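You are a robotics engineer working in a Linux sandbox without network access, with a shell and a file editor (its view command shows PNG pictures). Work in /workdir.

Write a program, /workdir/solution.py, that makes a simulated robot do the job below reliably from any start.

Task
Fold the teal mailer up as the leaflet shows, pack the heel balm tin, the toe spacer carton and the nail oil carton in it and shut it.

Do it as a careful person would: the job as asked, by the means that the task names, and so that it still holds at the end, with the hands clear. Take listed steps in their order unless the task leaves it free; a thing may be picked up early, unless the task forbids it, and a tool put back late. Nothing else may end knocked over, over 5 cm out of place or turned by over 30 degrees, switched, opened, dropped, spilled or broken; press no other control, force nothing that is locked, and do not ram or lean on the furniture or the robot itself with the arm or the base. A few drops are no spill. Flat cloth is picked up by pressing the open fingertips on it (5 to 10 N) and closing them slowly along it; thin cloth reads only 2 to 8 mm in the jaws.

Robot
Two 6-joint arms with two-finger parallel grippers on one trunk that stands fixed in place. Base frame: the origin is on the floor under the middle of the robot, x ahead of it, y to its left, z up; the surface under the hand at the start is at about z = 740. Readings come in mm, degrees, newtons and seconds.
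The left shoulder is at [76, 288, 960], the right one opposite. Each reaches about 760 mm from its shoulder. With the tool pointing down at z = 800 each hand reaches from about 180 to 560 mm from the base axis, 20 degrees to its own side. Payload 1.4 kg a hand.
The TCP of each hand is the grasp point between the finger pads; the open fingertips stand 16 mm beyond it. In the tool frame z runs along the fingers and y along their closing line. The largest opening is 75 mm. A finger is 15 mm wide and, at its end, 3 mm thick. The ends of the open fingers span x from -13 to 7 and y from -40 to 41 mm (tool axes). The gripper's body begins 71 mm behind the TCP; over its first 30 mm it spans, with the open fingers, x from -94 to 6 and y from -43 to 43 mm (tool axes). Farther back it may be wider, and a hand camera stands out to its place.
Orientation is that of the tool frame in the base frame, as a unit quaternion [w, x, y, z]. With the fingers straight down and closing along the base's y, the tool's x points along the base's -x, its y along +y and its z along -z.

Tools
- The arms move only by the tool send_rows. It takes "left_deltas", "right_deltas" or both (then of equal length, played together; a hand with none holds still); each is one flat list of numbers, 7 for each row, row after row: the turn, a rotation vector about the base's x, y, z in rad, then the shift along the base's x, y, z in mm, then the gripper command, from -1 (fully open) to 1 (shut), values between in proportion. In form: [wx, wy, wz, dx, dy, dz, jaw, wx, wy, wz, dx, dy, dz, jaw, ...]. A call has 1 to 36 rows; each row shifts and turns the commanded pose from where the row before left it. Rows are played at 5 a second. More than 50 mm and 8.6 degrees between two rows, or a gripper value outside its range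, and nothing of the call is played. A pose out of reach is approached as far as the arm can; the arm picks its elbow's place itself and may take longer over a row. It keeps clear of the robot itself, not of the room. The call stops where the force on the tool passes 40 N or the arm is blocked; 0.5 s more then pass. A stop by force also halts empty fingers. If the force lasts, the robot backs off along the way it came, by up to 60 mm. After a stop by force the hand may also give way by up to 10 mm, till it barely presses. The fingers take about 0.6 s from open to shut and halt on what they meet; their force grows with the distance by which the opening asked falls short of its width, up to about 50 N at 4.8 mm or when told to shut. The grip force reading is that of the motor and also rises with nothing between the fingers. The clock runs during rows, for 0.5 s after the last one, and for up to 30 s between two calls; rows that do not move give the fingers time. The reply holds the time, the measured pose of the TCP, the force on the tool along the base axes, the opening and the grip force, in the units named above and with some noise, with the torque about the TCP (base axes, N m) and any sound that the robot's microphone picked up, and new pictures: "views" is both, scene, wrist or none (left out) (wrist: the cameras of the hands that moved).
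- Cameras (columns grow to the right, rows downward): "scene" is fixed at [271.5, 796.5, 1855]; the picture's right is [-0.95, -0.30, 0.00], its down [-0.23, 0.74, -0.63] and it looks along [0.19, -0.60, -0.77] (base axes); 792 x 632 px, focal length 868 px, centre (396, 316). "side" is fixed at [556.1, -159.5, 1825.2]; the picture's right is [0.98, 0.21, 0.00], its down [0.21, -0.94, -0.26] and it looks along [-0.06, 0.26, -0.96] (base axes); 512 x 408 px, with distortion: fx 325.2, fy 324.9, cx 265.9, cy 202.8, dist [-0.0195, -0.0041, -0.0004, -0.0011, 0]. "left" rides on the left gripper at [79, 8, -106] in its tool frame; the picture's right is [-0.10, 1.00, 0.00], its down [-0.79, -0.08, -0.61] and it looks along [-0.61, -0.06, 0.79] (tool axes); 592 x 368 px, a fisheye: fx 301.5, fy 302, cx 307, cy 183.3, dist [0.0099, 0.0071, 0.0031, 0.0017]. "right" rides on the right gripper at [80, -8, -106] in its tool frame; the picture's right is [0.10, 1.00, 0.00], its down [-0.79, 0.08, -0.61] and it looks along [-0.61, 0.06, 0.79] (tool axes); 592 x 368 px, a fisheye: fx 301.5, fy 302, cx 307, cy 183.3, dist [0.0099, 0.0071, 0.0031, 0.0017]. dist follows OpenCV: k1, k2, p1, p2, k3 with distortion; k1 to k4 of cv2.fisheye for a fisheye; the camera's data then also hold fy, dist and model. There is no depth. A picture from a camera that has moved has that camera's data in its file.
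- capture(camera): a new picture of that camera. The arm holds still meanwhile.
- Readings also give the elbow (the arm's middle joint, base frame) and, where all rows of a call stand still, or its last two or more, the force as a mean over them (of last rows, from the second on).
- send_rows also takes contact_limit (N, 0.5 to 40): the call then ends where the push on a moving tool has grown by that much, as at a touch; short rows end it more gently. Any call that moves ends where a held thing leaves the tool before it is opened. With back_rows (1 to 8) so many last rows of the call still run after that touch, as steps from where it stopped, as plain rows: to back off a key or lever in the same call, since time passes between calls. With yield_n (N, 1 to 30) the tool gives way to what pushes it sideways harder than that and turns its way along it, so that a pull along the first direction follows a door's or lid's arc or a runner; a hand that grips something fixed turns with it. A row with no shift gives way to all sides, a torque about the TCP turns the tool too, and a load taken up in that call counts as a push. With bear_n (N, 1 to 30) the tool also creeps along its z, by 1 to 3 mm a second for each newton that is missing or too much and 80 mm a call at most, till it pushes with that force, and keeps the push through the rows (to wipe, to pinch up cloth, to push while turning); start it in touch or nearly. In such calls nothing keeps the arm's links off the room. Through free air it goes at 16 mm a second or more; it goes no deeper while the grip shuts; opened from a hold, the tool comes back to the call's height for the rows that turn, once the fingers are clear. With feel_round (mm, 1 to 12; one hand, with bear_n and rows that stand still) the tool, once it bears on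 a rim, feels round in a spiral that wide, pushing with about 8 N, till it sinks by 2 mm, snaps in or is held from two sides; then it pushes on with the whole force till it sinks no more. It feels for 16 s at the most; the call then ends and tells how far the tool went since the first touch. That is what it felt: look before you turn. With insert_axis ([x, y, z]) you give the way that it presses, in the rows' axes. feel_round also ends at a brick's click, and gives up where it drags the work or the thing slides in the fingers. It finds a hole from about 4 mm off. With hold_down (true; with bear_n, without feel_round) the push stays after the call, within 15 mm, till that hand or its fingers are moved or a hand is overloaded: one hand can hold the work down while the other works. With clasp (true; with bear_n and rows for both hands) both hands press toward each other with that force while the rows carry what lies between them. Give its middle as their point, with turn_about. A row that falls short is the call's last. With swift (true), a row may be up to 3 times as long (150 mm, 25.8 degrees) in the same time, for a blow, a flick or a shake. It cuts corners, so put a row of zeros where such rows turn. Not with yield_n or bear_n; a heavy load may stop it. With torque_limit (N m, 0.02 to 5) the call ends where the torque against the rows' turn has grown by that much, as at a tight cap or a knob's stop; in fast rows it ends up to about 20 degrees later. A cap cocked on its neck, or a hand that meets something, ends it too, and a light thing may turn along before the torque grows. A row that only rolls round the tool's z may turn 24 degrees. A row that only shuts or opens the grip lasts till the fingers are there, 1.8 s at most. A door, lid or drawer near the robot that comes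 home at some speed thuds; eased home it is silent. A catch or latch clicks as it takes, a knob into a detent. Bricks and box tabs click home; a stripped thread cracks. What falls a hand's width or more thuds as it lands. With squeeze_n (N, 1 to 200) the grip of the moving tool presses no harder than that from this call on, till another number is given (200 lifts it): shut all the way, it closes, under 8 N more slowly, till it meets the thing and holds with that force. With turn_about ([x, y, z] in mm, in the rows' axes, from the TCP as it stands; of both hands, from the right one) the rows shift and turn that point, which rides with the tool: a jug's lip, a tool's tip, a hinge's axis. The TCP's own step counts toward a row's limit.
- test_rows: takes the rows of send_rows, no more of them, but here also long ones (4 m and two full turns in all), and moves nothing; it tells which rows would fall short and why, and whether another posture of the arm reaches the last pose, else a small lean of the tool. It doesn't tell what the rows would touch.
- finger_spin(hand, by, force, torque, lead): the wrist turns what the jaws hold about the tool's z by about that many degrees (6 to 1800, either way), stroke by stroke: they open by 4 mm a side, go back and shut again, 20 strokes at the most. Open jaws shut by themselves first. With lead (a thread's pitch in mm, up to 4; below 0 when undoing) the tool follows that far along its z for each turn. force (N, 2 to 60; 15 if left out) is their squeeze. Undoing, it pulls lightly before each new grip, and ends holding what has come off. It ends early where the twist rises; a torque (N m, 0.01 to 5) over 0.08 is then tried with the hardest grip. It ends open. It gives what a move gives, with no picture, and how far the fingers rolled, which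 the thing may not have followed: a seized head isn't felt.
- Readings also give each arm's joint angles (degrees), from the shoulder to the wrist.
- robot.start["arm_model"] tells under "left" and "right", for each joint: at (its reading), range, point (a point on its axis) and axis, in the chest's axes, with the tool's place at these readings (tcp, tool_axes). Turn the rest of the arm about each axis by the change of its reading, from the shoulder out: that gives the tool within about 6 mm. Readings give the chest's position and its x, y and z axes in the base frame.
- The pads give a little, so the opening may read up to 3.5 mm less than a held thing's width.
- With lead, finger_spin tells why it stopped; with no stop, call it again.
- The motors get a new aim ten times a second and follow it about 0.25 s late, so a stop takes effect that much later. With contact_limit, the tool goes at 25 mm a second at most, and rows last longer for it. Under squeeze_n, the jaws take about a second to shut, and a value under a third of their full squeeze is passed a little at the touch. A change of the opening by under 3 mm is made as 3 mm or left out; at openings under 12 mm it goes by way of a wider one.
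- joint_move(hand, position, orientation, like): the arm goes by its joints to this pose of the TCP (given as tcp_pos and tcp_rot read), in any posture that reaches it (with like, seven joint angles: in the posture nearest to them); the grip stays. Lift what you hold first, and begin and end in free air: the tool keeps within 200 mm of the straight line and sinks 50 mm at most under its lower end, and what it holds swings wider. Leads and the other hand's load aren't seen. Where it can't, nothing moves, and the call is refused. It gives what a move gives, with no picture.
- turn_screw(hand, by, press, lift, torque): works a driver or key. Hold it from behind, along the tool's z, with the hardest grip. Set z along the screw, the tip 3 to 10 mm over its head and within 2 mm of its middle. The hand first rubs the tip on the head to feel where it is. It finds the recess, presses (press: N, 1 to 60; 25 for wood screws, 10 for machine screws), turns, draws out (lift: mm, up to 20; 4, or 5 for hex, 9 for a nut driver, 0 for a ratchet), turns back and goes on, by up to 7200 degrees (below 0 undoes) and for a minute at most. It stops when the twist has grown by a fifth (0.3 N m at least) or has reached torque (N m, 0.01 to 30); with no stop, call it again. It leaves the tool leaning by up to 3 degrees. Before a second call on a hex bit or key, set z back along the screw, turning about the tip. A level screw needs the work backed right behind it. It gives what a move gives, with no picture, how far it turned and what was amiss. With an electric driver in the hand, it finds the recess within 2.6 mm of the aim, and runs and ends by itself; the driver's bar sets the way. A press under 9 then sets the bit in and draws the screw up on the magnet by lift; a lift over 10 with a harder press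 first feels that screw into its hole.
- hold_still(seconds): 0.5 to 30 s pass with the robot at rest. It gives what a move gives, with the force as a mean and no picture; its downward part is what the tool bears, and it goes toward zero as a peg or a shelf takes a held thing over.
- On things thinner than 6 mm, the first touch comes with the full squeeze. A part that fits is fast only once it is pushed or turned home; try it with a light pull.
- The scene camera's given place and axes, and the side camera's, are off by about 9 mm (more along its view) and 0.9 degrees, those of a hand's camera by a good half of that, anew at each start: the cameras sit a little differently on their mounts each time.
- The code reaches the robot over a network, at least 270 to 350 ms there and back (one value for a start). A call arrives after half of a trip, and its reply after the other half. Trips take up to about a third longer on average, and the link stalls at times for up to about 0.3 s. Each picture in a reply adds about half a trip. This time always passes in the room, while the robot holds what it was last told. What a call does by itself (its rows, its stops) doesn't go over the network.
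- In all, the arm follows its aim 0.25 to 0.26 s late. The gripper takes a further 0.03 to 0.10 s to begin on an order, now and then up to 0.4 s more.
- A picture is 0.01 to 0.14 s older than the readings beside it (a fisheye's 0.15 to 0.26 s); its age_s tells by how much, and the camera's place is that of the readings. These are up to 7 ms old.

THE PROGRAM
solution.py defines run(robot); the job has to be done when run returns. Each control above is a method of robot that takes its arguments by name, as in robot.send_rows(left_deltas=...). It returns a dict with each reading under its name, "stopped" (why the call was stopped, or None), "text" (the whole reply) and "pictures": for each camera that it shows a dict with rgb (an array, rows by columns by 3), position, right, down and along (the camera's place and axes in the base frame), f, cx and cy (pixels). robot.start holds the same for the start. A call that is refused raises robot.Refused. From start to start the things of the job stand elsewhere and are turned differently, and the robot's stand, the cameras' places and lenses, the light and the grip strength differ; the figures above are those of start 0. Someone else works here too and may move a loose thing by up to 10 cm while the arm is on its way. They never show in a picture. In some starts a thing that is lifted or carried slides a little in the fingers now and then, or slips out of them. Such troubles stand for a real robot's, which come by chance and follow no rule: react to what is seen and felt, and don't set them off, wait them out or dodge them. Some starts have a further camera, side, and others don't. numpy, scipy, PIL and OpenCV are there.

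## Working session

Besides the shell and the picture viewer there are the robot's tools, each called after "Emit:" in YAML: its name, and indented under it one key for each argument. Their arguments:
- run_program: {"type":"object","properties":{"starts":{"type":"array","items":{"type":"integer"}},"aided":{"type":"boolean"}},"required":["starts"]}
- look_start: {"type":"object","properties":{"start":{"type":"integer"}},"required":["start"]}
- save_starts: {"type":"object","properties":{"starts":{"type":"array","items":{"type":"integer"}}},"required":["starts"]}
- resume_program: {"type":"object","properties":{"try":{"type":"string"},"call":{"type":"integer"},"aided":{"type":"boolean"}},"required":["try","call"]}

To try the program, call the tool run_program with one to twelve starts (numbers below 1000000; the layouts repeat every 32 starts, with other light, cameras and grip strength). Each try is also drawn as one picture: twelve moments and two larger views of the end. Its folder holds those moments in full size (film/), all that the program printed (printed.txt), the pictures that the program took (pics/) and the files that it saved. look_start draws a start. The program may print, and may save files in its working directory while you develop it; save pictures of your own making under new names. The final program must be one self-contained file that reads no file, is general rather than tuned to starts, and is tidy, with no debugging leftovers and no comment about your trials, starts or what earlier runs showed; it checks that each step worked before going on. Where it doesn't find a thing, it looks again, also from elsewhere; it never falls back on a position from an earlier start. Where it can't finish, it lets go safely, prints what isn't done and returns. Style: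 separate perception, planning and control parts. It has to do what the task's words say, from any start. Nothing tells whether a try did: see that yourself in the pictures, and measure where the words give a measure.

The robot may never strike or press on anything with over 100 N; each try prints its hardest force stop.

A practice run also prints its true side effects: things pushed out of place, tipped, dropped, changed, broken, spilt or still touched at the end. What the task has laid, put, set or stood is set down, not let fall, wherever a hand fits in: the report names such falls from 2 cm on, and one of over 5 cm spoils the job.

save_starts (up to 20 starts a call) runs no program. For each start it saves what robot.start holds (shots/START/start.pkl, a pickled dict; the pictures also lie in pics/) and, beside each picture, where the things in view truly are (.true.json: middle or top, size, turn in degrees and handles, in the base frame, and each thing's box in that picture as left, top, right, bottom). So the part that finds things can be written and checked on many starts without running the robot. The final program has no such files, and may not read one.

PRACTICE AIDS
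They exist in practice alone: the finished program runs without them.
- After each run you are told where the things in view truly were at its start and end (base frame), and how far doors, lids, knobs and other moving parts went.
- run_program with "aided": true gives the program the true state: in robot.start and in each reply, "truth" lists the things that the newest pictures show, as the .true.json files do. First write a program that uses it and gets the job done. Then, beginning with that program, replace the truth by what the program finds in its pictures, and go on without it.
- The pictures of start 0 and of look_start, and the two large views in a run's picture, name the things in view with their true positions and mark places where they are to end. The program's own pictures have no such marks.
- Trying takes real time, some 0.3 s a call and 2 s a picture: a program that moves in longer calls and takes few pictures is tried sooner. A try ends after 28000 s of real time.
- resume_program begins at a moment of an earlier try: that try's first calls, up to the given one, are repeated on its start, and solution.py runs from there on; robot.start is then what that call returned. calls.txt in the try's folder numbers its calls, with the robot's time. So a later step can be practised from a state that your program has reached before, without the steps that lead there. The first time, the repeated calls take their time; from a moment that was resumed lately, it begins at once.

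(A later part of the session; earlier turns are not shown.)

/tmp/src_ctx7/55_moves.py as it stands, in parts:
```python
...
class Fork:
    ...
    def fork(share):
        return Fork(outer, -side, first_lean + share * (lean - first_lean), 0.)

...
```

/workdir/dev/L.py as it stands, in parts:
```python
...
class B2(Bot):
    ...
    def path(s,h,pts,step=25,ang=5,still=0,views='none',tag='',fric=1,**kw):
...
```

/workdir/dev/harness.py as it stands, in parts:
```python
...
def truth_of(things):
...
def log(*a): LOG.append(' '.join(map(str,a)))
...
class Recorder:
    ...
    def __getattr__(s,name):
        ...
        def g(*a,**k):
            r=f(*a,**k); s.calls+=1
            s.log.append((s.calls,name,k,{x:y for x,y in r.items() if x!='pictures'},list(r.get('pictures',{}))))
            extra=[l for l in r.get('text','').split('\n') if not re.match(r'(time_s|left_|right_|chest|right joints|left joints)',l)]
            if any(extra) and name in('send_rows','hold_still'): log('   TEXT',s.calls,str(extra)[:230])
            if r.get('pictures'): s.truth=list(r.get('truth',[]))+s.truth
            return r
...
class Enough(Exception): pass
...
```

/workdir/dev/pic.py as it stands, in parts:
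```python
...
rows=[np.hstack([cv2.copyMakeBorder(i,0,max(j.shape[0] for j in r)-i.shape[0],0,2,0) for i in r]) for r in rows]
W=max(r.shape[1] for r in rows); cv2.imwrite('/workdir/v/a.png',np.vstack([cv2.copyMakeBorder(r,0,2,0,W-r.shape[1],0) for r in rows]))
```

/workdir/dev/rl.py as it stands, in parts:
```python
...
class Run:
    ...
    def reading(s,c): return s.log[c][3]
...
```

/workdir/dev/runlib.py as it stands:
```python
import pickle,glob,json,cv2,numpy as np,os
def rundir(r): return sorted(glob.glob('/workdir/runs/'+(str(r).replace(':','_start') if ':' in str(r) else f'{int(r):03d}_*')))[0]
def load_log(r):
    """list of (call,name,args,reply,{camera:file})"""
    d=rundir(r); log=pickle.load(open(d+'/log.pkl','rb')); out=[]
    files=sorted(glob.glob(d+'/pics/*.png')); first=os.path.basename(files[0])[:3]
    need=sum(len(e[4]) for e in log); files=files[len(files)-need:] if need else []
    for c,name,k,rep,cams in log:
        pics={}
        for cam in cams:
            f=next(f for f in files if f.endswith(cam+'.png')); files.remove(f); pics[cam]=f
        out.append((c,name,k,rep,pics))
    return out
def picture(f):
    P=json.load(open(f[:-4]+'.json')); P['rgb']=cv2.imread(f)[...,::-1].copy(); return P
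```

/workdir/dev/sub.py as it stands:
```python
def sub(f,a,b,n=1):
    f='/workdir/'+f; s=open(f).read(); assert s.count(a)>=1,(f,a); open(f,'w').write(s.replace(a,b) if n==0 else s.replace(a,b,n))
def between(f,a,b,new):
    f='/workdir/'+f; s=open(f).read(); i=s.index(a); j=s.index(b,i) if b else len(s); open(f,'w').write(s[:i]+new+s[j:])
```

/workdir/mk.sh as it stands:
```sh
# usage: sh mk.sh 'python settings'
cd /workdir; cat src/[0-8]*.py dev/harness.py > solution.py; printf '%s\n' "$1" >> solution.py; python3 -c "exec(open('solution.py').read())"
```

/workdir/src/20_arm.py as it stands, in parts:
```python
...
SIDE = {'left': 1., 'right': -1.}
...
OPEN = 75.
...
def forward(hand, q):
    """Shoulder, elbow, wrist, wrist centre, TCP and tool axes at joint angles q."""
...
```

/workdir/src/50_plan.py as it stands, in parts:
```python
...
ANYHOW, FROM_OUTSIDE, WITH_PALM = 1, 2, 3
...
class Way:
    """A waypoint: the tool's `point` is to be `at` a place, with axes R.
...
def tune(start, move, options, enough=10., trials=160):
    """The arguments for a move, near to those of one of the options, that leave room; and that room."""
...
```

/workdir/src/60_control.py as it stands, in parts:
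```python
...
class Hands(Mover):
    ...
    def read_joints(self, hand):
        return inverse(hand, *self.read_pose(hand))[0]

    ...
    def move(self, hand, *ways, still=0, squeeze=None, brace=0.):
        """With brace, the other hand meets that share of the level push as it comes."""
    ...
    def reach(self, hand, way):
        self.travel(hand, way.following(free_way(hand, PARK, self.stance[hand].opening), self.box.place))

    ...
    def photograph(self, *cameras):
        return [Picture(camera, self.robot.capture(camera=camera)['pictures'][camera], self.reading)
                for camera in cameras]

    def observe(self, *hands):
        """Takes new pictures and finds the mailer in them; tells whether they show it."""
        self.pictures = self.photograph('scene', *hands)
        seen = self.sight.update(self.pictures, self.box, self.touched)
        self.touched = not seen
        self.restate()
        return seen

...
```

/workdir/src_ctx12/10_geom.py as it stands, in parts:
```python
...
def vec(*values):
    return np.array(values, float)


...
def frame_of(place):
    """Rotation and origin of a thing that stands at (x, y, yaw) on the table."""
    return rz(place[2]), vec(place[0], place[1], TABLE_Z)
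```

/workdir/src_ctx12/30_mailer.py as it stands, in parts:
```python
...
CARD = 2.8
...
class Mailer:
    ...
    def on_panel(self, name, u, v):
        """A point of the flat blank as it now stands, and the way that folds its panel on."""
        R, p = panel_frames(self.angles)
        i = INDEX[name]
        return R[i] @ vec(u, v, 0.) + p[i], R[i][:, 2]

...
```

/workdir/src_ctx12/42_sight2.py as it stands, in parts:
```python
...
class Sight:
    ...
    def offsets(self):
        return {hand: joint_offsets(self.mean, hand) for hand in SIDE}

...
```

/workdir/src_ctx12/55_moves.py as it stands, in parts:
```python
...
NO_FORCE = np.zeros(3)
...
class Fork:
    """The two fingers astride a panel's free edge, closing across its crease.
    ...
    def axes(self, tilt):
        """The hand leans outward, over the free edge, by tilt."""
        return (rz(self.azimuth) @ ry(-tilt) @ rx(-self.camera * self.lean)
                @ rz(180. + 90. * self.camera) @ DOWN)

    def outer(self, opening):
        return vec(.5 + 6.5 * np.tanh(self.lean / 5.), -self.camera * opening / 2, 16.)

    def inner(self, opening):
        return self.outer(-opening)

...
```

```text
truly, parts that move: teal mailer right front ear turns from 90 (shut) to 0 (open) degrees: -0 at the start, -13.8 to 165 on the way, 89.5 at the end; teal mailer front wall turns from 90 (shut) to 0 (open) degrees: 0 at the start, 0 to 144.6 on the way, 89.2 at the end; teal mailer left front ear turns from 90 (shut) to 0 (open) degrees: -0 at the start, -13.8 to 163.6 on the way, 89.5 at the end; teal mailer right inner wall turns from 90 (shut) to 0 (open) degrees: 0 at the start, 0 to 112.2 on the way, 90.4 at the end; teal mailer right wall top turns from 90 (shut) to 0 (open) degrees: 0 at the start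, 0 to 93 on the way, 88.9 at the end; teal mailer right outer wall turns from 90 (shut) to 0 (open) degrees: 0 at the start, 0 to 90.4 on the way, 89.6 at the end; teal mailer left outer wall turns from 90 (shut) to 0 (open) degrees: 0 at the start, 0 to 90.2 on the way, 89.6 at the end; teal mailer left wall top turns from 90 (shut) to 0 (open) degrees: 0 at the start, 0 to 98.2 on the way, 90.4 at the end
UNDONE []
wall 21:37:58 22:05:06 calls 370 time 806.1 real 1628

start 26: the program ran to its end; ended at 808 s after 364 calls; force stops 0; side effects: none; picture: runs/062_start26/film.png
truly, at the start (base frame, mm): teal mailer middle [391.0, 235.0, 741.0], turned -85.0 degrees; heel balm tin middle [248.0, -282.0, 756.0], turned -70.0 degrees; teal mailer inside top [395.0, 235.0, 743.0], turned -85.0 degrees; toe spacer carton middle [321.0, -247.0, 756.0], turned -64.0 degrees; nail oil carton middle [389.0, -215.0, 757.0], turned -59.0 degrees; teal mailer right front ear middle [311.0, 100.0, 741.0], turned to -0.0 degrees (shut 90.0, open 0.0); teal mailer right outer wall middle [403.0, 101.0, 741.0], turned to 0.0 degrees (shut 90.0, open 0.0); order board middle [318.0, -248.0, 744.0], turned -64.0 degrees; teal mailer right wall top middle [407.0, 66.0, 741.0], turned to 0.0 degrees (shut 90.0, open 0.0); teal mailer front wall middle [299.0, 226.0, 741.0], turned to 0.0 degrees (shut 90.0, open 0.0); teal mailer right inner wall middle [410.0, 32.0, 741.0], turned to 0.0 degrees (shut 90.0, open 0.0); teal mailer right back ear middle [494.0, 117.0, 741.0], turned to 0.0 degrees (shut 90.0, open 0.0); teal mailer left front ear middle [288.0, 353.0, 741.0], turned to -0.0 degrees (shut 90.0, open 0.0); teal mailer back wall middle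 [484.0, 244.0, 741.0], turned to -0.0 degrees (shut 90.0, open 0.0); teal mailer left outer wall middle [378.0, 369.0, 741.0], turned to 0.0 degrees (shut 90.0, open 0.0); teal mailer right lid wing middle [586.0, 137.0, 741.0], turned to 0.0 degrees (shut 90.0, open 0.0)
truly, at the end (base frame, mm): teal mailer middle [376.0, 79.0, 741.0], turned -86.0 degrees; heel balm tin middle [371.0, 77.0, 752.0], turned 106.0 degrees; toe spacer carton middle [388.0, 24.0, 751.0], turned 4.0 degrees; nail oil carton middle [386.0, 131.0, 752.0], turned -177.0 degrees; teal mailer left wall top middle [369.0, 179.0, 805.0], turned to 88.2 degrees (shut 90.0, open 0.0); order board middle [318.0, -248.0, 744.0], turned -64.0 degrees; teal mailer left outer wall middle [369.0, 183.0, 773.0], turned to 89.6 degrees (shut 90.0, open 0.0); teal mailer left front ear middle [335.0, 177.0, 772.0], turned to 89.5 degrees (shut 90.0, open 0.0); teal mailer left lid wing middle [370.0, 171.0, 779.0], turned to 90.6 degrees (shut 90.0, open 0.0); teal mailer left inner wall middle [369.0, 176.0, 774.0], turned to 91.2 degrees (shut 90.0, open 0.0); teal mailer left back ear middle [402.0, 182.0, 771.0], turned to 89.6 degrees (shut 90.0, open 0.0); teal mailer lid middle [377.0, 79.0, 802.0], turned to 91.1 degrees (shut 90.0, open 0.0); teal mailer front wall middle [315.0, 75.0, 773.0], turned to 89.3 degrees (shut 90.0, open 0.0); teal mailer tuck flap middle [318.0, 75.0, 772.0], turned to 88.5 degrees (shut 90.0, open 0.0); teal mailer back wall middle [437.0, 84.0, 773.0], turned to 91.1 degrees (shut 90.0, open 0.0); teal mailer right wall top middle [384.0, -21.0, 805.0], turned to 88.0 degrees (shut 90.0, open 0.0)
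truly, parts that move: teal mailer right front ear turns from 90 (shut) to 0 (open) degrees: -0 at the start, -13.9 to 168.1 on the way, 89.5 at the end; teal mailer right outer wall turns from 90 (shut) to 0 (open) degrees: 0 at the start, 0 to 90.4 on the way, 89.6 at the end; teal mailer right wall top turns from 90 (shut) to 0 (open) degrees: 0 at the start, -0.2 to 97.5 on the way, 88 at the end; teal mailer front wall turns from 90 (shut) to 0 (open) degrees: 0 at the start, 0 to 144.7 on the way, 89.3 at the end; teal mailer right inner wall turns from 90 (shut) to 0 (open) degrees: 0 at the start, -0.2 to 111.1 on the way, 91.3 at the end; teal mailer right back ear turns from 90 (shut) to 0 (open) degrees: 0 at the start, -60.9 to 152 on the way, 89.5 at the end; teal mailer left front ear turns from 90 (shut) to 0 (open) degrees: -0 at the start, -13.9 to 171.5 on the way, 89.5 at the end; teal mailer back wall turns from 90 (shut) to 0 (open) degrees: -0 at the start, -0 to 158.5 on the way, 91.1 at the end
UNDONE []
wall 21:38:39 22:06:41 calls 364 time 806.7 real 1682
```

```bash
cd /workdir && cat > seq.sh <<'E'
# usage: sh seq.sh RUN : moves of each start, compact
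cd /workdir; for D in $(ls -d runs/${1}_start*); do printf '%s: ' ${D#runs/}; grep -E '^ = |TEXT|^[a-z]' $D/trace.txt | grep -v -e REFUSED -e '^wall' -e "heard: click" -e "left the tool" | sed -E 's/^ = ([a-z_]+) .*/\1/; s/^ +TEXT ([0-9]+) .*(thud|force|blocked|body|reach).*/!\2\1/; s/^[a-z ]+: (.{0,45}).*/<\1>/' | uniq -c | awk '{n=$1; $1=""; printf "%s%s", $0, (n>1?"*" n:"")}' | sed 's/fold_front_ear fold_back_ear/ears/g; s/raise_side_wall/raise/g; s/roll_side_wall/roll/g; s/stand_back_wall/stand/g; s/set_front_wall/front/g; s/set_back_wall/back/g; s/pin_for_lid/pin/g; s/fold_//g; s/lead_tuck_in/lead/g; s/_lid//g'; echo; done
E
sh seq.sh 062; cat dev/prys.py dev/x_pry.py; for s in 19 24; do grep -v travel runs/062_start$s/trace.txt | cut -c1-110 | sed -n '8,44p'; done
```

```text
062_start10:  pry_up carry front pin lift back carry hold ears carry hold ears stand raise slide roll raise roll slide pack*3 wing*2 tuck lead press
062_start11:  pry_up*2 carry front pin lift back carry hold ears hold ears stand raise roll raise roll slide pack*3 wing*2 tuck lead press
062_start12:  pry_up*3 carry front pin lift back pin back carry hold ears hold ears stand raise stand roll raise roll slide pack*3 wing*2 tuck lead press
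062_start13:  pry_up*2 carry front pin lift*2 back carry hold ears hold ears stand raise slide stand roll raise roll slide pack*3 wing*2 tuck lead press
062_start14:  drag_blank pry_up carry front pin lift back carry hold ears hold ears stand raise slide stand roll raise roll slide pack*5 wing*2 tuck*2 carry lead press
062_start15:  pry_up*2 carry front pin lift back carry hold ears hold ears slide stand raise stand roll raise roll slide*3 pack*3 wing*2 tuck lead press
062_start19:  pry_up*8 stopped
062_start21:  pry_up carry front pin lift back carry hold ears hold ears stand raise slide stand roll raise roll slide*2 pack*3 wing*2 tuck lead press
062_start23:  pry_up carry front pin lift*2 back carry hold ears hold ears stand raise stand roll raise roll slide pack*3 wing*2 tuck lead press
062_start24:  pry_up !force13 <the left arm was stopped: stopped in row 3 (l> TEXT 14 ['stops so far: 1, the hardest at 40 N'] TEXT 15 ['stops so far: 1, the hardest at 40 N'] TEXT 16 ['stops so far: 1, the hardest at 40 N'] pry_up TEXT 20 ['stops so far: 1, the hardest at 40 N'] TEXT 23 ['stops so far: 1, the hardest at 40 N'] TEXT 24 ['stops so far: 1, the hardest at 40 N'] TEXT 25 ['stops so far: 1, the hardest at 40 N'] TEXT 26 ['stops so far: 1, the hardest at 40 N'] TEXT 27 ['stops so far: 1, the hardest at 40 N'] TEXT 28 ['stops so far: 1, the hardest at 40 N'] pry_up TEXT 32 ['stops so far: 1, the hardest at 40 N'] TEXT 35 ['stops so far: 1, the hardest at 40 N'] TEXT 36 ['stops so far: 1, the hardest at 40 N'] TEXT 37 ['stops so far: 1, the hardest at 40 N'] TEXT 38 ['stops so far: 1, the hardest at 40 N'] TEXT 39 ['stops so far: 1, the hardest at 40 N'] TEXT 40 ['stops so far: 1, the hardest at 40 N'] pry_up TEXT 44 ['stops so far: 1, the hardest at 40 N'] TEXT 47 ['stops so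 far: 1, the hardest at 40 N'] TEXT 48 ['stops so far: 1, the hardest at 40 N'] TEXT 49 ['stops so far: 1, the hardest at 40 N'] TEXT 50 ['stops so far: 1, the hardest at 40 N'] TEXT 51 ['stops so far: 1, the hardest at 40 N'] TEXT 52 ['stops so far: 1, the hardest at 40 N'] pry_up TEXT 56 ['stops so far: 1, the hardest at 40 N'] TEXT 59 ['stops so far: 1, the hardest at 40 N'] TEXT 60 ['stops so far: 1, the hardest at 40 N'] TEXT 61 ['stops so far: 1, the hardest at 40 N'] TEXT 62 ['stops so far: 1, the hardest at 40 N'] TEXT 63 ['stops so far: 1, the hardest at 40 N'] TEXT 64 ['stops so far: 1, the hardest at 40 N'] pry_up TEXT 68 ['stops so far: 1, the hardest at 40 N'] TEXT 71 ['stops so far: 1, the hardest at 40 N'] TEXT 72 ['stops so far: 1, the hardest at 40 N'] TEXT 73 ['stops so far: 1, the hardest at 40 N'] TEXT 74 ['stops so far: 1, the hardest at 40 N'] TEXT 75 ['stops so far: 1, the hardest at 40 N'] TEXT 76 ['stops so far: 1, the hardest at 40 N'] pry_up TEXT 80 ['stops so far: 1, the hardest at 40 N'] TEXT 83 ['stops so far: 1, the hardest at 40 N'] TEXT 84 ['stops so far: 1, the hardest at 40 N'] TEXT 85 ['stops so far: 1, the hardest at 40 N'] TEXT 86 ['stops so far: 1, the hardest at 40 N'] TEXT 87 ['stops so far: 1, the hardest at 40 N'] TEXT 88 ['stops so far: 1, the hardest at 40 N'] pry_up TEXT 92 ['stops so far: 1, the hardest at 40 N'] TEXT 95 ['stops so far: 1, the hardest at 40 N'] TEXT 96 ['stops so far: 1, the hardest at 40 N'] TEXT 97 ['stops so far: 1, the hardest at 40 N'] TEXT 98 ['stops so far: 1, the hardest at 40 N'] TEXT 99 ['stops so far: 1, the hardest at 40 N'] TEXT 100 ['stops so far: 1, the hardest at 40 N'] stopped
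062_start25:  pry_up carry front pin lift back carry hold ears hold ears stand raise slide stand roll raise roll pack*3 wing*2 tuck lead press
062_start26:  pry_up carry front pin lift back carry hold ears hold ears stand raise*2 slide stand roll raise roll slide pack*3 wing*2 tuck lead press
import glob,re,sys
for f in sorted(sum((glob.glob(f'/workdir/runs/{a}_*/trace.txt') for a in sys.argv[1:]),[])):
    L=open(f).read().split('\n')
    for i,l in enumerate(L):
        if '= pry_up' in l and 'REFUSED' not in l:
            j=next((k for k in range(i+1,len(L)) if L[k].startswith('#')),len(L)); B=L[i:j]
            mv=[re.search(r'short (\[.*\]) w (.*)',x).groups() for x in B if ' move ' in x]
            lk=[x for x in B if 'look' in x]
            print(f.split('/')[3].replace('_start',':'),re.search(r'~(\d+)',B[1]).group(1),re.sub(r'tilt=|lean=|along=|camera=|inset=','',l.split(' ',4)[4]),re.search(r'err (\[.*?\])',lk[0]).group(1),*(m[0] for m in mv[1:2]),*(m[1] for m in mv[1:3]),re.findall(r'fr=(\d+)',lk[-1]))
RESUME=('043_start7',8); DIG=1
def prepare(job):
    m=job.m
    for trial,(tilt0,down,sq,inset,fwd) in enumerate(TRIALS):
        opts=[dict(hand='left',camera=c,along=a,inset=inset) for c in(1,-1) for a in(-50,50)]
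        c,room=tune(m,pry_up,opts); hand='left'; fork=Fork('front',c['camera'],c['lean'],c['along'])
        foot=fork.on_panel(0.,-inset)+CARD/2*Z
        m.reach(hand,Way(foot+35*Z,fork.axes(tilt0),fork.inner(OPEN),OPEN,touch={'front':ANYHOW})); m.observe(hand)
        def peek(tag):
            m.photograph(hand); pl,ang,T=truth_of(m.robot.truth)
            *_,p,R=forward(hand,m.read_joints(hand)+m.sight.offsets[hand]); Tn,o=frame_of(m.box.place); w=m.reading[hand+'_width']
            a,b=((p+R@x-o)@Tn for x in(fork.inner(w),fork.outer(w)))
            log('X',m.robot.calls,tag,'w',w,'g',m.reading[hand+'_grasp_force'],'in',a[[0,2]],'out',b[[0,2]],'fr',ang.get('front'))
        log('X trial',trial,TRIALS[trial],c['camera'],round(c['lean']),round(c['along']))
        m.move(hand,Way(foot+6*Z,step=10.),Way(foot,step=2.),Way(force=-down*Z),still=1)
        m.move(hand,Way(force=fwd*fork.inward-down*Z,shut=True),still=5,squeeze=sq)
        for t in (-4,-10,-20,-30,-38,-46):
            m.move(hand,Way(R=fork.axes(t),turn=1.5 if t>-11 else 3.)); peek(t)
            if m.reading[hand+'_width']<50: break
        else: break
        m.move(hand,Way(R=fork.axes(0.),turn=5.),Way(force=-5*Z,shut=False,rows=2),Way(foot+5*Z,force=NO_FORCE),Way(foot+35*Z))
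    raise Enough()
TRIALS=[(3,16,10,2.5,2)]*3
# fold up the front wall @8 t=10 real=35
 = pry_up Rik=11@0/15 lean=35 along=45 tilt=45 left camera=1 inset=4 
   [11] look l 0.96 [448 123 3] err [-5 0 0]  
      ~12 move l at [-57 45 3] short [6 -3 -0] w 74.8
      ~13 move l at [-57 45 3] short [4 -3 -1] w 61.2
      ~14 move l at [-57 45 3] short [3 -6 -1] w 61.0
      ~15 move l at [-57 45 3] short [-14 -6 22] w 0.0
      ~16 move l at [-57 45 38] short [2 0 0] w 75.0
   [20] look lr 0.97 moved[-10 -0 1] [439 123 4] err [-6 -0 0]  
# fold up the front wall @20 t=42 real=87
 = pry_up Rik=10@0/15 lean=28 along=70 tilt=45 left camera=1 inset=2 
   [23] look l 0.96 [439 122 4] err [-6 0 0]  
      ~24 move l at [-60 70 3] short [5 -5 -1] w 74.6
      ~25 move l at [-60 70 3] short [6 -5 -2] w 54.6
      ~26 move l at [-60 70 3] short [-5 -7 -2] w 28.6
      ~27 move l at [-60 70 3] short [-8 -7 21] w 0.0
      ~28 move l at [-60 70 38] short [0 -0 -1] w 75.0
   [32] look lr 0.97 [434 122 5] err [-6 0 0]  
# fold up the front wall @32 t=72 real=141
 = pry_up Rik=10@0/15 lean=24 along=58 tilt=45 left camera=1 inset=6 
   [35] look l 0.96 [434 122 5] err [-7 0 0]  
      ~36 move l at [-55 58 3] short [4 -2 -2] w 74.6
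      ~37 move l at [-55 58 3] short [6 -3 -2] w 59.4
      ~38 move l at [-55 58 3] short [6 -5 -2] w 59.2
      ~39 move l at [-55 58 3] short [-9 -6 21] w 0.0
      ~40 move l at [-55 58 38] short [-1 1 0] w 75.0
   [44] look lr 0.97 moved[-17 3 2] [417 125 7] err [-7 -0 0]  
# fold up the front wall @44 t=102 real=192
 = pry_up Rik=10@0/15 lean=17 along=59 tilt=47 left camera=1 inset=4 
   [47] look l 0.96 [417 125 7] err [-7 -0 0]  
      ~48 move l at [-58 59 3] short [7 -3 -3] w 74.6
      ~49 move l at [-58 59 3] short [8 -3 -3] w 54.4
      ~50 move l at [-58 59 3] short [-2 -5 -2] w 29.2
      ~51 move l at [-58 59 3] short [-4 -6 22] w 0.0
      ~52 move l at [-58 59 38] short [1 0 0] w 75.0
   [56] look lr 0.96 [414 125 8] err [-7 -0 0]  
# fold up the front wall @56 t=131 real=240
# fold up the front wall @8 t=9 real=33
 = pry_up Lik=10@9/15 lean=17 along=59 tilt=47 left camera=1 inset=4 
   [11] look l 0.96 [436 176 14] err [-7 3 0]  
      ~12 move l at [-58 59 3] short [5 -3 -1] w 74.6
   TEXT 13 ['stops so far: 1, the hardest at 40 N', 'stopped in row 3 (left hand): the force on the tool passe
      ~13 move l at [-99 54 2] short [0 0 0] w 68.2
fold up the front wall: the left arm was stopped: stopped in row 3 (left hand): the force on the tool passed i
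   TEXT 14 ['stops so far: 1, the hardest at 40 N']
      ~14 move l at [-99 54 2] short [-1 0 -0] w 75.0
   TEXT 15 ['stops so far: 1, the hardest at 40 N']
      ~15 move l at [-101 68 70] short [2 -0 1] w 75.0
   TEXT 16 ['stops so far: 1, the hardest at 40 N']
   [19] look lr 0.97 [435 176 14] err [-8 3 0]  
# fold up the front wall @19 t=30 real=58
 = pry_up Rik=10@0/15 lean=17 along=59 tilt=47 left camera=1 inset=4 
   TEXT 20 ['stops so far: 1, the hardest at 40 N']
   [22] look l 0.96 [435 176 14] err [-8 3 0]  
   TEXT 23 ['stops so far: 1, the hardest at 40 N']
      ~23 move l at [-57 59 3] short [3 -2 -2] w 74.7
   TEXT 24 ['stops so far: 1, the hardest at 40 N']
      ~24 move l at [-57 59 3] short [5 -1 -2] w 56.6
   TEXT 25 ['stops so far: 1, the hardest at 40 N']
      ~25 move l at [-57 59 3] short [-4 -3 -2] w 30.9
   TEXT 26 ['stops so far: 1, the hardest at 40 N']
      ~26 move l at [-57 59 3] short [-7 -3 23] w 0.0
   TEXT 27 ['stops so far: 1, the hardest at 40 N']
      ~27 move l at [-57 59 38] short [1 3 0] w 75.0
   TEXT 28 ['stops so far: 1, the hardest at 40 N']
   [31] look lr 0.97 [434 176 14] err [-8 3 0]  
# fold up the front wall @31 t=59 real=112
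 = pry_up Rik=10@0/15 lean=17 along=59 tilt=47 left camera=1 inset=2 
   TEXT 32 ['stops so far: 1, the hardest at 40 N']
   [34] look l 0.95 [434 176 14] err [-8 3 0]  
   TEXT 35 ['stops so far: 1, the hardest at 40 N']
      ~35 move l at [-60 59 3] short [7 -1 -1] w 74.6
   TEXT 36 ['stops so far: 1, the hardest at 40 N']
      ~36 move l at [-60 59 3] short [6 -0 -2] w 54.8
```

```bash
cd /workdir && sed -i "s/(time_s|left_|right_|chest|right joints|left joints)/(time_s|left_|right_|chest|right joints|left joints|stops so far)/" dev/harness.py && sed -i 's/-e "left the tool"/-e "left the tool" -e "N.\]$"/' seq.sh && python3 dev/prys.py 052 053 059 062 | sed 's/left/L/; s/right/R/'
```

```text
052:1 9 33 25 43 L 1 4  [-2 -2 -0] [4 -4 -3] 59.2 59.2 ['17']
052:18 9 35 -66 40 L 1 4  [2 -4 -0] [-2 -1 -2] 63.8 63.5 ['18']
052:2 19 7 -66 47 L 1 4  [1 -3 -1] [4 -1 -3] 60.8 57.2 ['20']
052:3 9 3 -50 48 L -1 4  [-6 2 0] [2 1 -2] 63.6 63.3 ['18']
052:4 9 24 -75 40 L 1 4  [-11 10 1] [3 -2 2] 62.3 58.4 ['14']
052:7 9 -3 62 45 L -1 4  [1 -2 -0] [5 -1 -2] 61.0 60.5 ['16']
052:8 19 -14 -52 46 L 1 4  [8 1 -0] [0 -1 -3] 61.7 61.0 ['4']
052:8 34 -17 -61 46 L 1 2  [7 0 -0] [-6 3 -2] 67.1 66.8 ['26']
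052:9 9 10 50 48 L 1 4  [3 -0 -0] [1 -2 0] 65.6 65.3 []
052:9 21 4 50 48 L 1 2  [3 -1 -0] [0 -3 1] 62.1 61.8 []
053:1 9 33 25 43 L 1 4  [-2 -2 -0] [4 -5 -3] 59.4 58.3 ['16']
053:2 19 6 -66 47 L 1 4  [1 -3 -1] [5 -0 -3] 61.6 59.4 ['18']
053:22 9 -14 -40 43 L -1 4  [-10 -0 0] [1 -2 -1] 64.5 64.2 ['16']
053:3 9 3 -50 48 L -1 4  [-6 2 0] [2 1 -2] 64.2 63.9 ['19']
053:4 9 24 -75 40 L 1 4  [-11 10 1] [3 -2 2] 62.3 59.5 ['14']
053:6 9 -16 -66 40 L -1 4  [1 3 -0] [3 -2 -0] 63.0 61.2 ['4']
053:6 21 -14 -64 40 L -1 2  [1 2 -0] [2 -3 -0] 60.5 60.5 []
053:6 33 -11 75 40 L 1 6  [0 1 -0] [5 1 -1] 62.6 62.3 ['19']
053:7 9 -3 62 45 L -1 4  [1 -2 -0] [5 -0 -2] 58.8 58.5 ['16']
053:9 9 10 50 48 L 1 4  [3 -0 -0] [2 -2 0] 65.9 65.9 []
059:0 9 12 -74 44 L 1 4  [3 -7 -1] [6 -3 -2] 59.6 56.8 []
059:14 19 -11 75 47 L -1 4  [-6 3 0] [4 -2 -2] 61.9 59.8 ['18']
059:16 9 14 -53 46 L 1 4  [1 -6 -1] [4 -1 -3] 61.4 60.5 ['16']
059:17 9 27 -55 45 L -1 4  [-3 5 0] [3 3 -1] 62.6 62.2 ['5']
059:17 21 16 -57 48 L -1 2  [-3 6 -0] [-0 3 -2] 61.5 60.5 ['25']
059:18 9 35 -66 40 L 1 4  [2 -4 -0] [-2 -0 -2] 63.7 63.4 ['17']
059:20 9 1 -41 48 R -1 4  [3 -15 -2] [5 1 -2] 56.8 56.6 []
059:5 9 8 36 47 L 1 4  [7 0 -0] [6 -2 -2] 57.2 56.8 ['21']
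059:8 19 -14 -54 46 L 1 4  [8 1 -0] [-1 0 -3] 64.3 62.6 ['4']
059:8 41 -19 75 47 L -1 2  [8 1 -0] [-2 -1 -2] 61.6 60.5 ['25']
062:10 9 -0 75 46 L -1 4  [-2 -5 -1] [3 -1 -2] 62.6 62.6 ['17']
062:11 9 3 50 48 L 1 4  [-6 1 -0] [-1 -2 -1] 64.8 64.4 ['6']
062:11 21 3 50 48 L 1 2  [-6 1 -0] [-1 0 -2] 60.8 59.9 ['26']
062:12 9 35 -75 37 L 1 4  [12 -2 -0] [3 -5 -2] 60.8 58.8 []
062:12 21 14 -59 48 R -1 2  [8 -6 -1] [5 5 -2] 58.8 55.0 []
062:12 33 12 -59 48 R -1 6  [7 -6 -1] [6 5 -2] 60.0 56.2 ['19']
062:13 9 25 -57 47 R -1 4  [-2 5 1] [1 1 -0] 61.5 61.0 []
062:13 21 17 -57 48 R -1 2  [-2 5 1] [2 -2 -1] 58.2 56.5 ['23']
062:14 19 -0 75 47 L -1 4  [-7 3 0] [4 -0 -2] 62.6 62.3 ['20']
062:15 9 29 75 37 L -1 4  [-1 -2 -0] [3 2 -1] 63.7 63.4 ['6']
062:15 21 -13 -62 41 L -1 2  [-1 -1 -1] [-1 -1 -1] 61.6 61.1 ['23']
062:19 9 35 45 45 L 1 4  [-5 0 0] [4 -3 -1] 61.2 61.0 []
062:19 21 28 70 45 L 1 2  [-6 0 0] [6 -5 -2] 54.6 28.6 []
062:19 33 24 58 45 L 1 6  [-7 0 0] [6 -3 -2] 59.4 59.2 []
062:19 45 17 59 47 L 1 4  [-7 -0 0] [8 -3 -3] 54.4 29.2 []
062:19 57 14 50 47 L 1 2  [-8 -0 0] [6 -3 -2] 53.6 30.4 []
062:19 69 14 52 47 L 1 6  [-9 -0 0] [5 -1 -2] 60.8 56.4 []
062:19 81 12 52 47 L 1 4  [-9 -0 0] [5 -2 -3] 57.6 55.0 []
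062:19 93 10 49 47 L 1 2  [-9 -1 0] [6 -1 -3] 49.6 19.8 []
062:21 9 -8 69 47 L -1 4  [-9 -6 0] [4 -1 1] 63.2 62.8 ['19']
062:23 9 18 75 45 L 1 4  [-2 1 0] [1 0 -2] 61.6 61.6 ['16']
062:24 9 17 59 47 L 1 4  [-7 3 0] [0 0 0] 68.2 75.0 []Traceback (most recent call last):
  File "/workdir/dev/prys.py", line 9, in <module>
    print(f.split('/')[3].replace('_start',':'),re.search(r'~(\d+)',B[1]).group(1),re.sub(r'tilt=|lean=|along=|camera=|inset=','',l.split(' ',4)[4]),re.search(r'err (\[.*?\])',lk[0]).group(1),*(m[0] for m in mv[1:2]),*(m[1] for m in mv[1:3]),re.findall(r'fr=(\d+)',lk[-1]))
                                                ^^^^^^^^^^^^^^^^^^^^^^^^^^^^^^^
AttributeError: 'NoneType' object has no attribute 'group'
```

```bash
cd /workdir && cat dev/calls.py | head -20; python3 dev/calls.py 062:24 12 13 23 24 25 26 2>&1 | cut -c1-200; python3 dev/calls.py 062:19 12 15 | cut -c1-200;  python3 dev/calls.py 062:10 12 15 | cut -c1-200; sed -i "s/^    L=open(f).read().split('\\\\n')/    L=[x for x in open(f).read().split('\\\\n') if 'TEXT' not in x]/" dev/prys.py; python3 dev/prys.py 062 | tail -10 | sed 's/left/L/; s/right/R/'
```

```text
import sys,pickle,glob,numpy as np
np.set_printoptions(precision=1,suppress=True,linewidth=200)
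d=sorted(glob.glob(f'/workdir/runs/{sys.argv[1].replace(":","_start")}{"" if ":" in sys.argv[1] else "*"}'))[0]
for c,name,k,r,p in pickle.load(open(d+'/log.pkl','rb')):
    if int(sys.argv[2])<=c<=int(sys.argv[3]) and name!='capture':
        for h in('left','right'):
            if h+'_deltas' in k:
                D=np.reshape(k[h+'_deltas'],(-1,7)); print(c,h[0],len(D),'sum',D[:,3:6].sum(0),'jaw',round(D[-1,6],2),k.get('squeeze_n',''),'pos',r[h+'_tcp_pos'],'F',r[h+'_force'],'w',r[h+'_width'],r[h+'_grasp_force'])
12 l 13 sum [-46.9   8.3 -55.6] jaw -1.0  pos [322.0, 205.9, 758.9] F [2.5, 2.0, 21.1] w 74.6 0.1
13 l 6 sum [11.6 -0.1  2.1] jaw 1.0 10.0 pos [322.8, 205.6, 760.7] F [0.6, 0.5, 0.8] w 68.2 0.1
12 l 13 sum [-49.7  20.9 -65.2] jaw -1.0  pos [344.1, 161.7, 759.0] F [0.9, 3.9, 21.7] w 74.8 0.0
13 l 6 sum [12.6 -0.4  2.5] jaw 1.0 10.0 pos [346.8, 162.5, 759.2] F [-1.4, 2.6, 19.8] w 61.2 7.4
14 l 8 sum [11.8 11.1 -4.8] jaw 1.0  pos [350.2, 165.8, 760.6] F [-6.0, 1.5, 25.2] w 61.0 6.0
15 l 25 sum [ 71.7  -9.1 -14.7] jaw 1.0 15.0 pos [385.9, 170.4, 750.5] F [-3.8, -1.2, 13.5] w 0.0 12.9
12 l 13 sum [-31.9  11.6 -49.2] jaw -1.0  pos [288.5, 250.5, 754.7] F [2.4, -1.7, 19.4] w 74.9 0.1
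13 l 6 sum [12.6 -1.4  1.5] jaw 1.0 10.0 pos [291.0, 250.3, 755.1] F [-0.9, -0.1, 18.4] w 62.6 12.3
14 l 7 sum [17.3  2.4 -0.7] jaw 1.0  pos [293.0, 249.5, 758.8] F [-5.4, 1.9, 20.3] w 62.6 11.0
15 l 26 sum [ 68.4 -18.7 -20.1] jaw 1.0 15.0 pos [313.9, 244.4, 775.4] F [-4.5, 1.3, 15.3] w 58.7 15.0
062:24 9 17 59 47 L 1 4  [-7 3 0] [0 0 0] 68.2 75.0 []
062:24 20 17 59 47 L 1 4  [-8 3 0] [5 -1 -2] 56.6 30.9 []
062:24 32 17 59 47 L 1 2  [-8 3 0] [6 -0 -2] 54.8 37.4 []
062:24 44 17 59 47 L 1 6  [-8 3 0] [7 -1 -2] 57.5 57.4 []
062:24 56 11 59 48 L 1 4  [-9 2 0] [6 -0 -2] 54.5 31.8 []
062:24 68 11 52 47 L 1 2  [-9 2 0] [7 0 -3] 52.6 29.1 []
062:24 80 11 52 47 L 1 6  [-10 2 0] [5 2 -2] 57.8 57.8 ['6']
062:24 92 7 49 47 L 1 4  [-10 2 0] [4 1 -3] 58.6 58.6 ['21']
062:25 9 26 64 46 L 1 4  [9 -2 -0] [1 -4 -3] 61.5 59.4 ['16']
062:26 9 11 -46 46 L 1 4  [-0 1 0] [4 -0 -2] 57.6 57.6 ['18']
```

```bash
cd /workdir && cat > dev/x_pry2.py <<'E'
DIG=1
def prepare(job):
    m=job.m
    for trial,T in enumerate(TRIALS):
        opts=[dict(hand=h,camera=c,along=a,inset=4) for h in SIDE for c in(1,-1) for a in(-50,50)]
        c,room=tune(m,pry_up,opts); hand=c['hand']; fork=Fork('front',c['camera'],c['lean'],c['along'])
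        def peek(tag):
            m.photograph(hand); pl,ang,T=truth_of(m.robot.truth)
            *_,p,R=forward(hand,m.read_joints(hand)+m.offsets[hand]); Tn,o=frame_of(m.box.place); w=m.reading[hand+'_width']
            a,b=((p+R@x-o)@Tn for x in(fork.inner(w),fork.outer(w)))
            log('X',m.robot.calls,tag,'w',w,'g',m.reading[hand+'_grasp_force'],'in',a[[0,2]],'out',b[[0,2]],'F',vec(*m.reading[hand+'_force'])@Tn,'fr',ang.get('front'),'box',pl)
            return w
        log('X trial',trial,T,hand,c['camera'],round(c['lean']),round(c['along']))
        if attempt_pry(m,hand,fork,peek,**T): break
    raise Enough()
def attempt_pry(m,hand,fork,peek,inset=4,tilt0=3):
    foot=fork.on_panel(0.,-inset)+CARD/2*Z
    m.reach(hand,Way(foot+35*Z,fork.axes(tilt0),fork.inner(OPEN),OPEN,touch={'front':ANYHOW})); m.observe(hand)
    m.move(hand,Way(foot+6*Z,step=10.),still=1); peek('hover')
    m.move(hand,Way(foot,step=2.),Way(force=-16*Z),still=1); peek('down')
    m.move(hand,Way(force=2*fork.inward-16*Z,shut=True),still=5,squeeze=10.); peek('shut')
    m.move(hand,Way(R=fork.axes(-4.),turn=1.,force=5*fork.inward-25*Z)); peek(-4)
    for t in (-8,-14,-22,-32,-46):
        m.move(hand,Way(R=fork.axes(t),turn=1.8),squeeze=15.)
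        if peek(t)<50: break
    else: return True
    m.move(hand,Way(R=fork.axes(0.),turn=5.),Way(force=-5*Z,shut=False,rows=2),Way(foot+5*Z,force=NO_FORCE),Way(foot+35*Z))
E
sh mk.sh "$(cat dev/x_pry2.py)
RESUME=('062_start19',8); TRIALS=[{},dict(inset=6)]"
```

```text
(no output)
```

Emit:
resume_program:
  try: "062_start19"
  call: 8
  aided: true

```text
start 19: the program ran to its end; ended at 68 s after 37 calls; force stops 0; side effects: none; picture: runs/063_start19/film.png
truly, at the start (base frame, mm): teal mailer middle [448.0, 123.0, 741.0], turned -87.0 degrees; heel balm tin middle [401.0, -197.0, 756.0], turned -155.0 degrees; teal mailer inside top [452.0, 123.0, 743.0], turned -87.0 degrees; toe spacer carton middle [442.0, -267.0, 756.0], turned -150.0 degrees; nail oil carton middle [479.0, -332.0, 757.0], turned -145.0 degrees; order board middle [440.0, -265.0, 744.0], turned -150.0 degrees; teal mailer front wall middle [356.0, 117.0, 741.0], turned to 0.0 degrees (shut 90.0, open 0.0); teal mailer right front ear middle [364.0, -10.0, 741.0], turned to -0.0 degrees (shut 90.0, open 0.0); teal mailer right inner wall middle [460.0, -81.0, 741.0], turned to 0.0 degrees (shut 90.0, open 0.0); teal mailer right wall top middle [458.0, -47.0, 741.0], turned to 0.0 degrees (shut 90.0, open 0.0); teal mailer right outer wall middle [456.0, -12.0, 741.0], turned to 0.0 degrees (shut 90.0, open 0.0); teal mailer left front ear middle [349.0, 244.0, 741.0], turned to -0.0 degrees (shut 90.0, open 0.0); teal mailer left outer wall middle [440.0, 257.0, 741.0], turned to 0.0 degrees (shut 90.0, open 0.0); teal mailer right back ear middle [547.0, 1.0, 741.0], turned to 0.0 degrees (shut 90.0, open 0.0); teal mailer back wall middle [541.0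, 128.0, 741.0], turned to -0.0 degrees (shut 90.0, open 0.0); teal mailer left wall top middle [438.0, 292.0, 741.0], turned to 0.0 degrees (shut 90.0, open 0.0)
truly, at the end (base frame, mm): teal mailer middle [381.0, 125.0, 742.0], turned -77.0 degrees; heel balm tin middle [401.0, -197.0, 756.0], turned -155.0 degrees; teal mailer inside top [385.0, 126.0, 743.0], turned -77.0 degrees; toe spacer carton middle [442.0, -267.0, 756.0], turned -150.0 degrees; nail oil carton middle [479.0, -332.0, 757.0], turned -145.0 degrees; teal mailer front wall middle [291.0, 105.0, 742.0], turned to 1.4 degrees (shut 90.0, open 0.0); teal mailer left front ear middle [264.0, 230.0, 742.0], turned to 0.0 degrees (shut 90.0, open 0.0); teal mailer left outer wall middle [352.0, 257.0, 742.0], turned to 0.0 degrees (shut 90.0, open 0.0); teal mailer left wall top middle [344.0, 291.0, 742.0], turned to -0.0 degrees (shut 90.0, open 0.0); teal mailer back wall middle [472.0, 145.0, 742.0], turned to -0.3 degrees (shut 90.0, open 0.0); teal mailer left back ear middle [443.0, 270.0, 742.0], turned to 0.0 degrees (shut 90.0, open 0.0); teal mailer left inner wall middle [337.0, 324.0, 742.0], turned to -0.0 degrees (shut 90.0, open 0.0); teal mailer right front ear middle [320.0, -19.0, 742.0], turned to 0.0 degrees (shut 90.0, open 0.0); teal mailer right outer wall middle [411.0, -7.0, 742.0], turned to 0.1 degrees (shut 90.0, open 0.0); teal mailer right back ear middle [499.0, 21.0, 742.0], turned to 0.0 degrees (shut 90.0, open 0.0); teal mailer right wall top middle [418.0, -41.0, 742.0], turned to 0.0 degrees (shut 90.0, open 0.0)
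truly, parts that move: teal mailer front wall turns from 90 (shut) to 0 (open) degrees: 0 at the start, 0 to 17 on the way, 1.4 at the end; teal mailer right front ear turns from 90 (shut) to 0 (open) degrees: -0 at the start, -0 to -0 on the way, 0 at the end; teal mailer right inner wall turns from 90 (shut) to 0 (open) degrees: 0 at the start, 0 to 0 on the way, 0 at the end; teal mailer right wall top turns from 90 (shut) to 0 (open) degrees: 0 at the start, 0 to 0 on the way, 0 at the end; teal mailer right outer wall turns from 90 (shut) to 0 (open) degrees: 0 at the start, 0 to 0.1 on the way, 0.1 at the end; teal mailer left front ear turns from 90 (shut) to 0 (open) degrees: -0 at the start, -0 to -0 on the way, 0 at the end; teal mailer left outer wall turns from 90 (shut) to 0 (open) degrees: 0 at the start, 0 to 0 on the way, 0 at the end; teal mailer right back ear turns from 90 (shut) to 0 (open) degrees: 0 at the start, 0 to 0 on the way, 0 at the end
stopped
wall 22:12:42 22:14:15 calls 45 time 67.6 real 92
```

```bash
cd /workdir && grep '^X' runs/063_start19/trace.txt
```

```text
X trial 0 {} left 1 35 45
X 16 hover w 75.0 g 0.0 in [-60.1   6.9] out [-135.     3.3] F [0.  0.5 2.2] fr 0.0 box [448.2 122.6   3.3]
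X 18 down w 74.8 g 0.0 in [-62.8  -1.1] out [-137.5   -2.7] F [ 1.8  4.  22.1] fr 0.0 box [448.2 122.6   3.3]
X 20 shut w 60.6 g 6.5 in [-68.3  -0.9] out [-128.9   -2.6] F [-1.4  3.9 21.2] fr 0.0 box [445.4 122.2   3.5]
X 22 -4 w 57.4 g 10.9 in [-70.6  -1.4] out [-127.7    4.4] F [-6.2  1.6 26.4] fr 7.0 box [445.4 122.2   3.5]
X 24 -8 w 57.4 g 11.4 in [-70.3  -1.1] out [-126.9    8.1] F [-5.   2.1 23.5] fr 9.9 box [445.4 122.2   3.5]
X 26 -14 w 37.6 g 0.1 in [-71.4  -1.4] out [-107.9    7.6] F [-2.8  0.9 20.1] fr 0.0 box [444.6 122.2   3.5]
X trial 1 {'inset': 6} left 1 35 45
X 32 hover w 74.6 g 0.0 in [-58.8   6.6] out [-133.3    3.2] F [0.7 0.3 1.2] fr 0.0 box [427.4 121.    4.7]
X 34 down w 74.2 g 0.0 in [-61.8  -1. ] out [-136.    -2.3] F [ 0.3  4.8 23.4] fr 0.0 box [427.4 121.    4.7]
X 36 shut w 61.6 g 9.5 in [-67.4  -0.9] out [-129.    -2.4] F [-3.3  4.1 21.7] fr 0.0 box [424.4 121.    4.7]
X 38 -4 w 61.4 g 9.1 in [-66.6  -2.1] out [-127.7    3.4] F [-7.4  2.7 26.6] fr 6.4 box [424.4 121.    4.7]
X 40 -8 w 61.2 g 15.2 in [-66.2  -1.3] out [-126.6    8.3] F [-5.8  2.1 26.3] fr 10.4 box [424.4 120.8   4.8]
X 42 -14 w 60.8 g 13.3 in [-66.2  -1.3] out [-124.8   14.7] F [-6.9  0.1 25.4] fr 17.0 box [424.4 120.8   4.8]
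X 44 -22 w 37.8 g 0.0 in [-70.3  -0.6] out [-105.4   13.6] F [-0.7 -1.1 10. ] fr 0.6 box [423.  121.    4.9]
```

```bash
cd /workdir && cat > dev/hpic.py <<'E'
# hpic.py RUN cols scale crop calls... (hand pictures, cropped)
import sys; sys.path.insert(0,'/workdir/dev')
from runlib import *
log=load_log(sys.argv[1]); cols,sc=int(sys.argv[2]),float(sys.argv[3]); c=[int(x) for x in sys.argv[4].split(',')]; ims=[]
for n in sys.argv[5:]:
    e=next(e for e in log if e[0]>=int(n) and e[4]); im=cv2.imread(list(e[4].values())[0])[c[1]:c[3],c[0]:c[2]]
    im=cv2.resize(im,None,fx=sc,fy=sc,interpolation=cv2.INTER_CUBIC); im=(255*(im/255.)**.7).astype('uint8'); cv2.putText(im,str(e[0]),(3,14),0,.5,(0,0,255),1); ims.append(cv2.copyMakeBorder(im,0,2,0,2,0))
ims+=[0*ims[0]]*(-len(ims)%cols); cv2.imwrite('/workdir/v/a.png',np.vstack([np.hstack(ims[i:i+cols]) for i in range(0,len(ims),cols)]))
E
python3 dev/hpic.py 063 3 2.4 160,100,410,200 16 18 20 22 24 26 36 40 42
```

```text
(no output)
```

View /workdir/v/a.png

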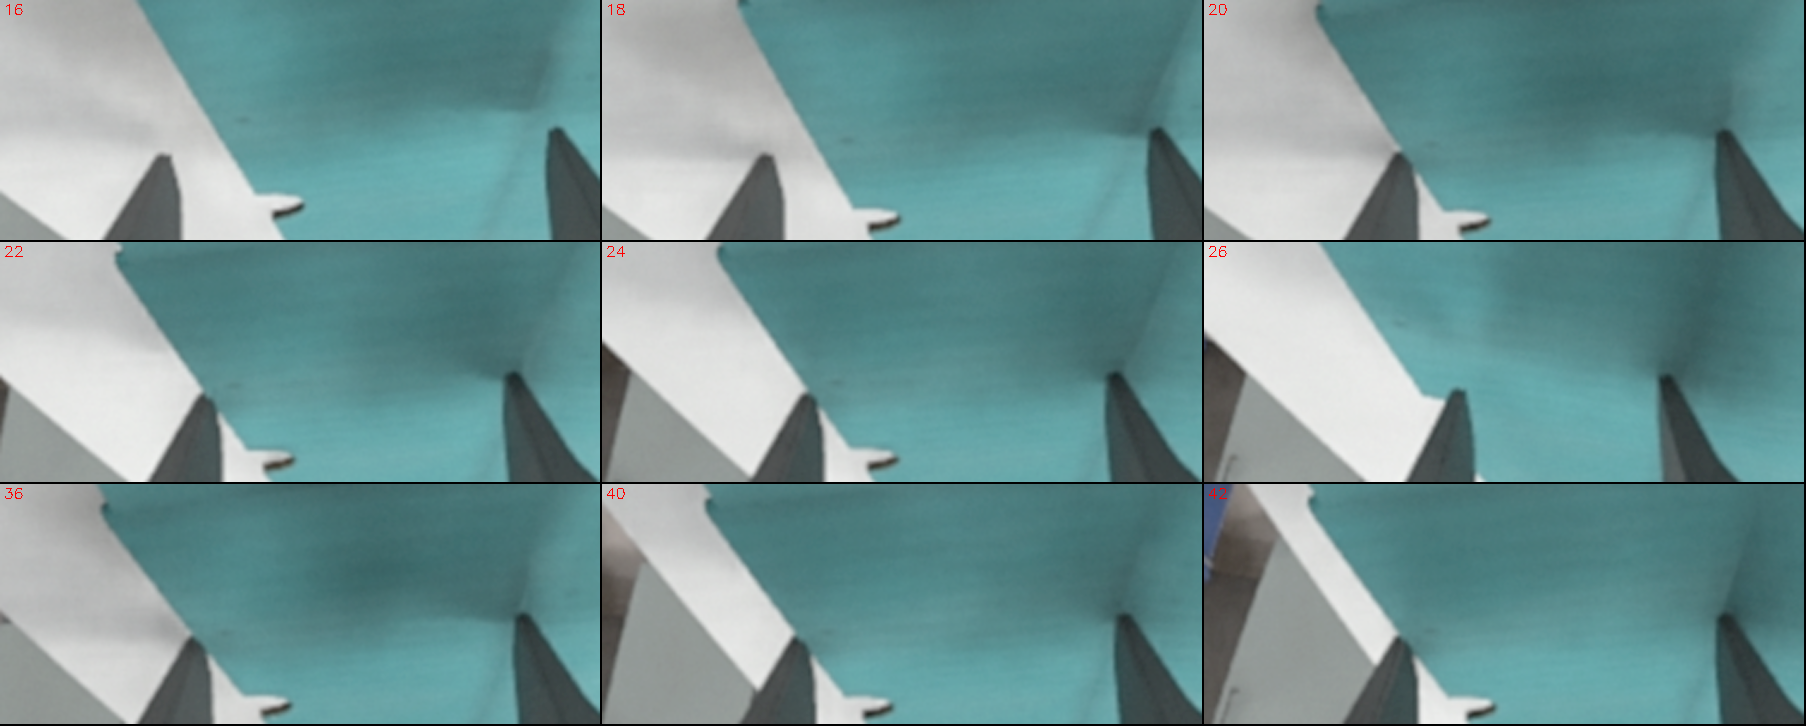

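```bash
cd /workdir && python3 - <<'E'
exec(open('dev/sub.py').read())
between('dev/x_pry2.py','def attempt_pry',None,'''def attempt_pry(m,hand,fork,peek,inset=8,tilt0=3,sq=10.,sq2=None,down=16,down2=25,fwd=2,fwd2=5):
    foot=fork.on_panel(0.,-inset)+CARD/2*Z
    m.reach(hand,Way(foot+35*Z,fork.axes(tilt0),fork.inner(OPEN),OPEN,touch={'front':ANYHOW})); m.observe(hand)
    m.move(hand,Way(foot+10*Z,step=10.),Way(foot,step=2.),Way(force=-down*Z),still=1); peek('down')
    m.move(hand,Way(force=fwd*fork.inward-down*Z,shut=True),still=5,squeeze=sq); peek('shut')
    m.move(hand,Way(R=fork.axes(-4.),turn=1.,force=fwd2*fork.inward-down2*Z)); peek(-4)
    for t in (-12,-20,-28,-36,-46):
        m.move(hand,Way(R=fork.axes(t),turn=1.8),squeeze=sq2)
        if peek(t)<50: break
    else: return True
    m.move(hand,Way(force=-2*Z),Way(shut=False,rows=2),Way(foot+5*Z,force=NO_FORCE),Way(foot+35*Z))
''')
E
sh mk.sh "$(cat dev/x_pry2.py)
RESUME=('062_start19',8); TRIALS=[dict(tilt0=6),dict(tilt0=6,sq=7.)]"
```

```text
(no output)
```

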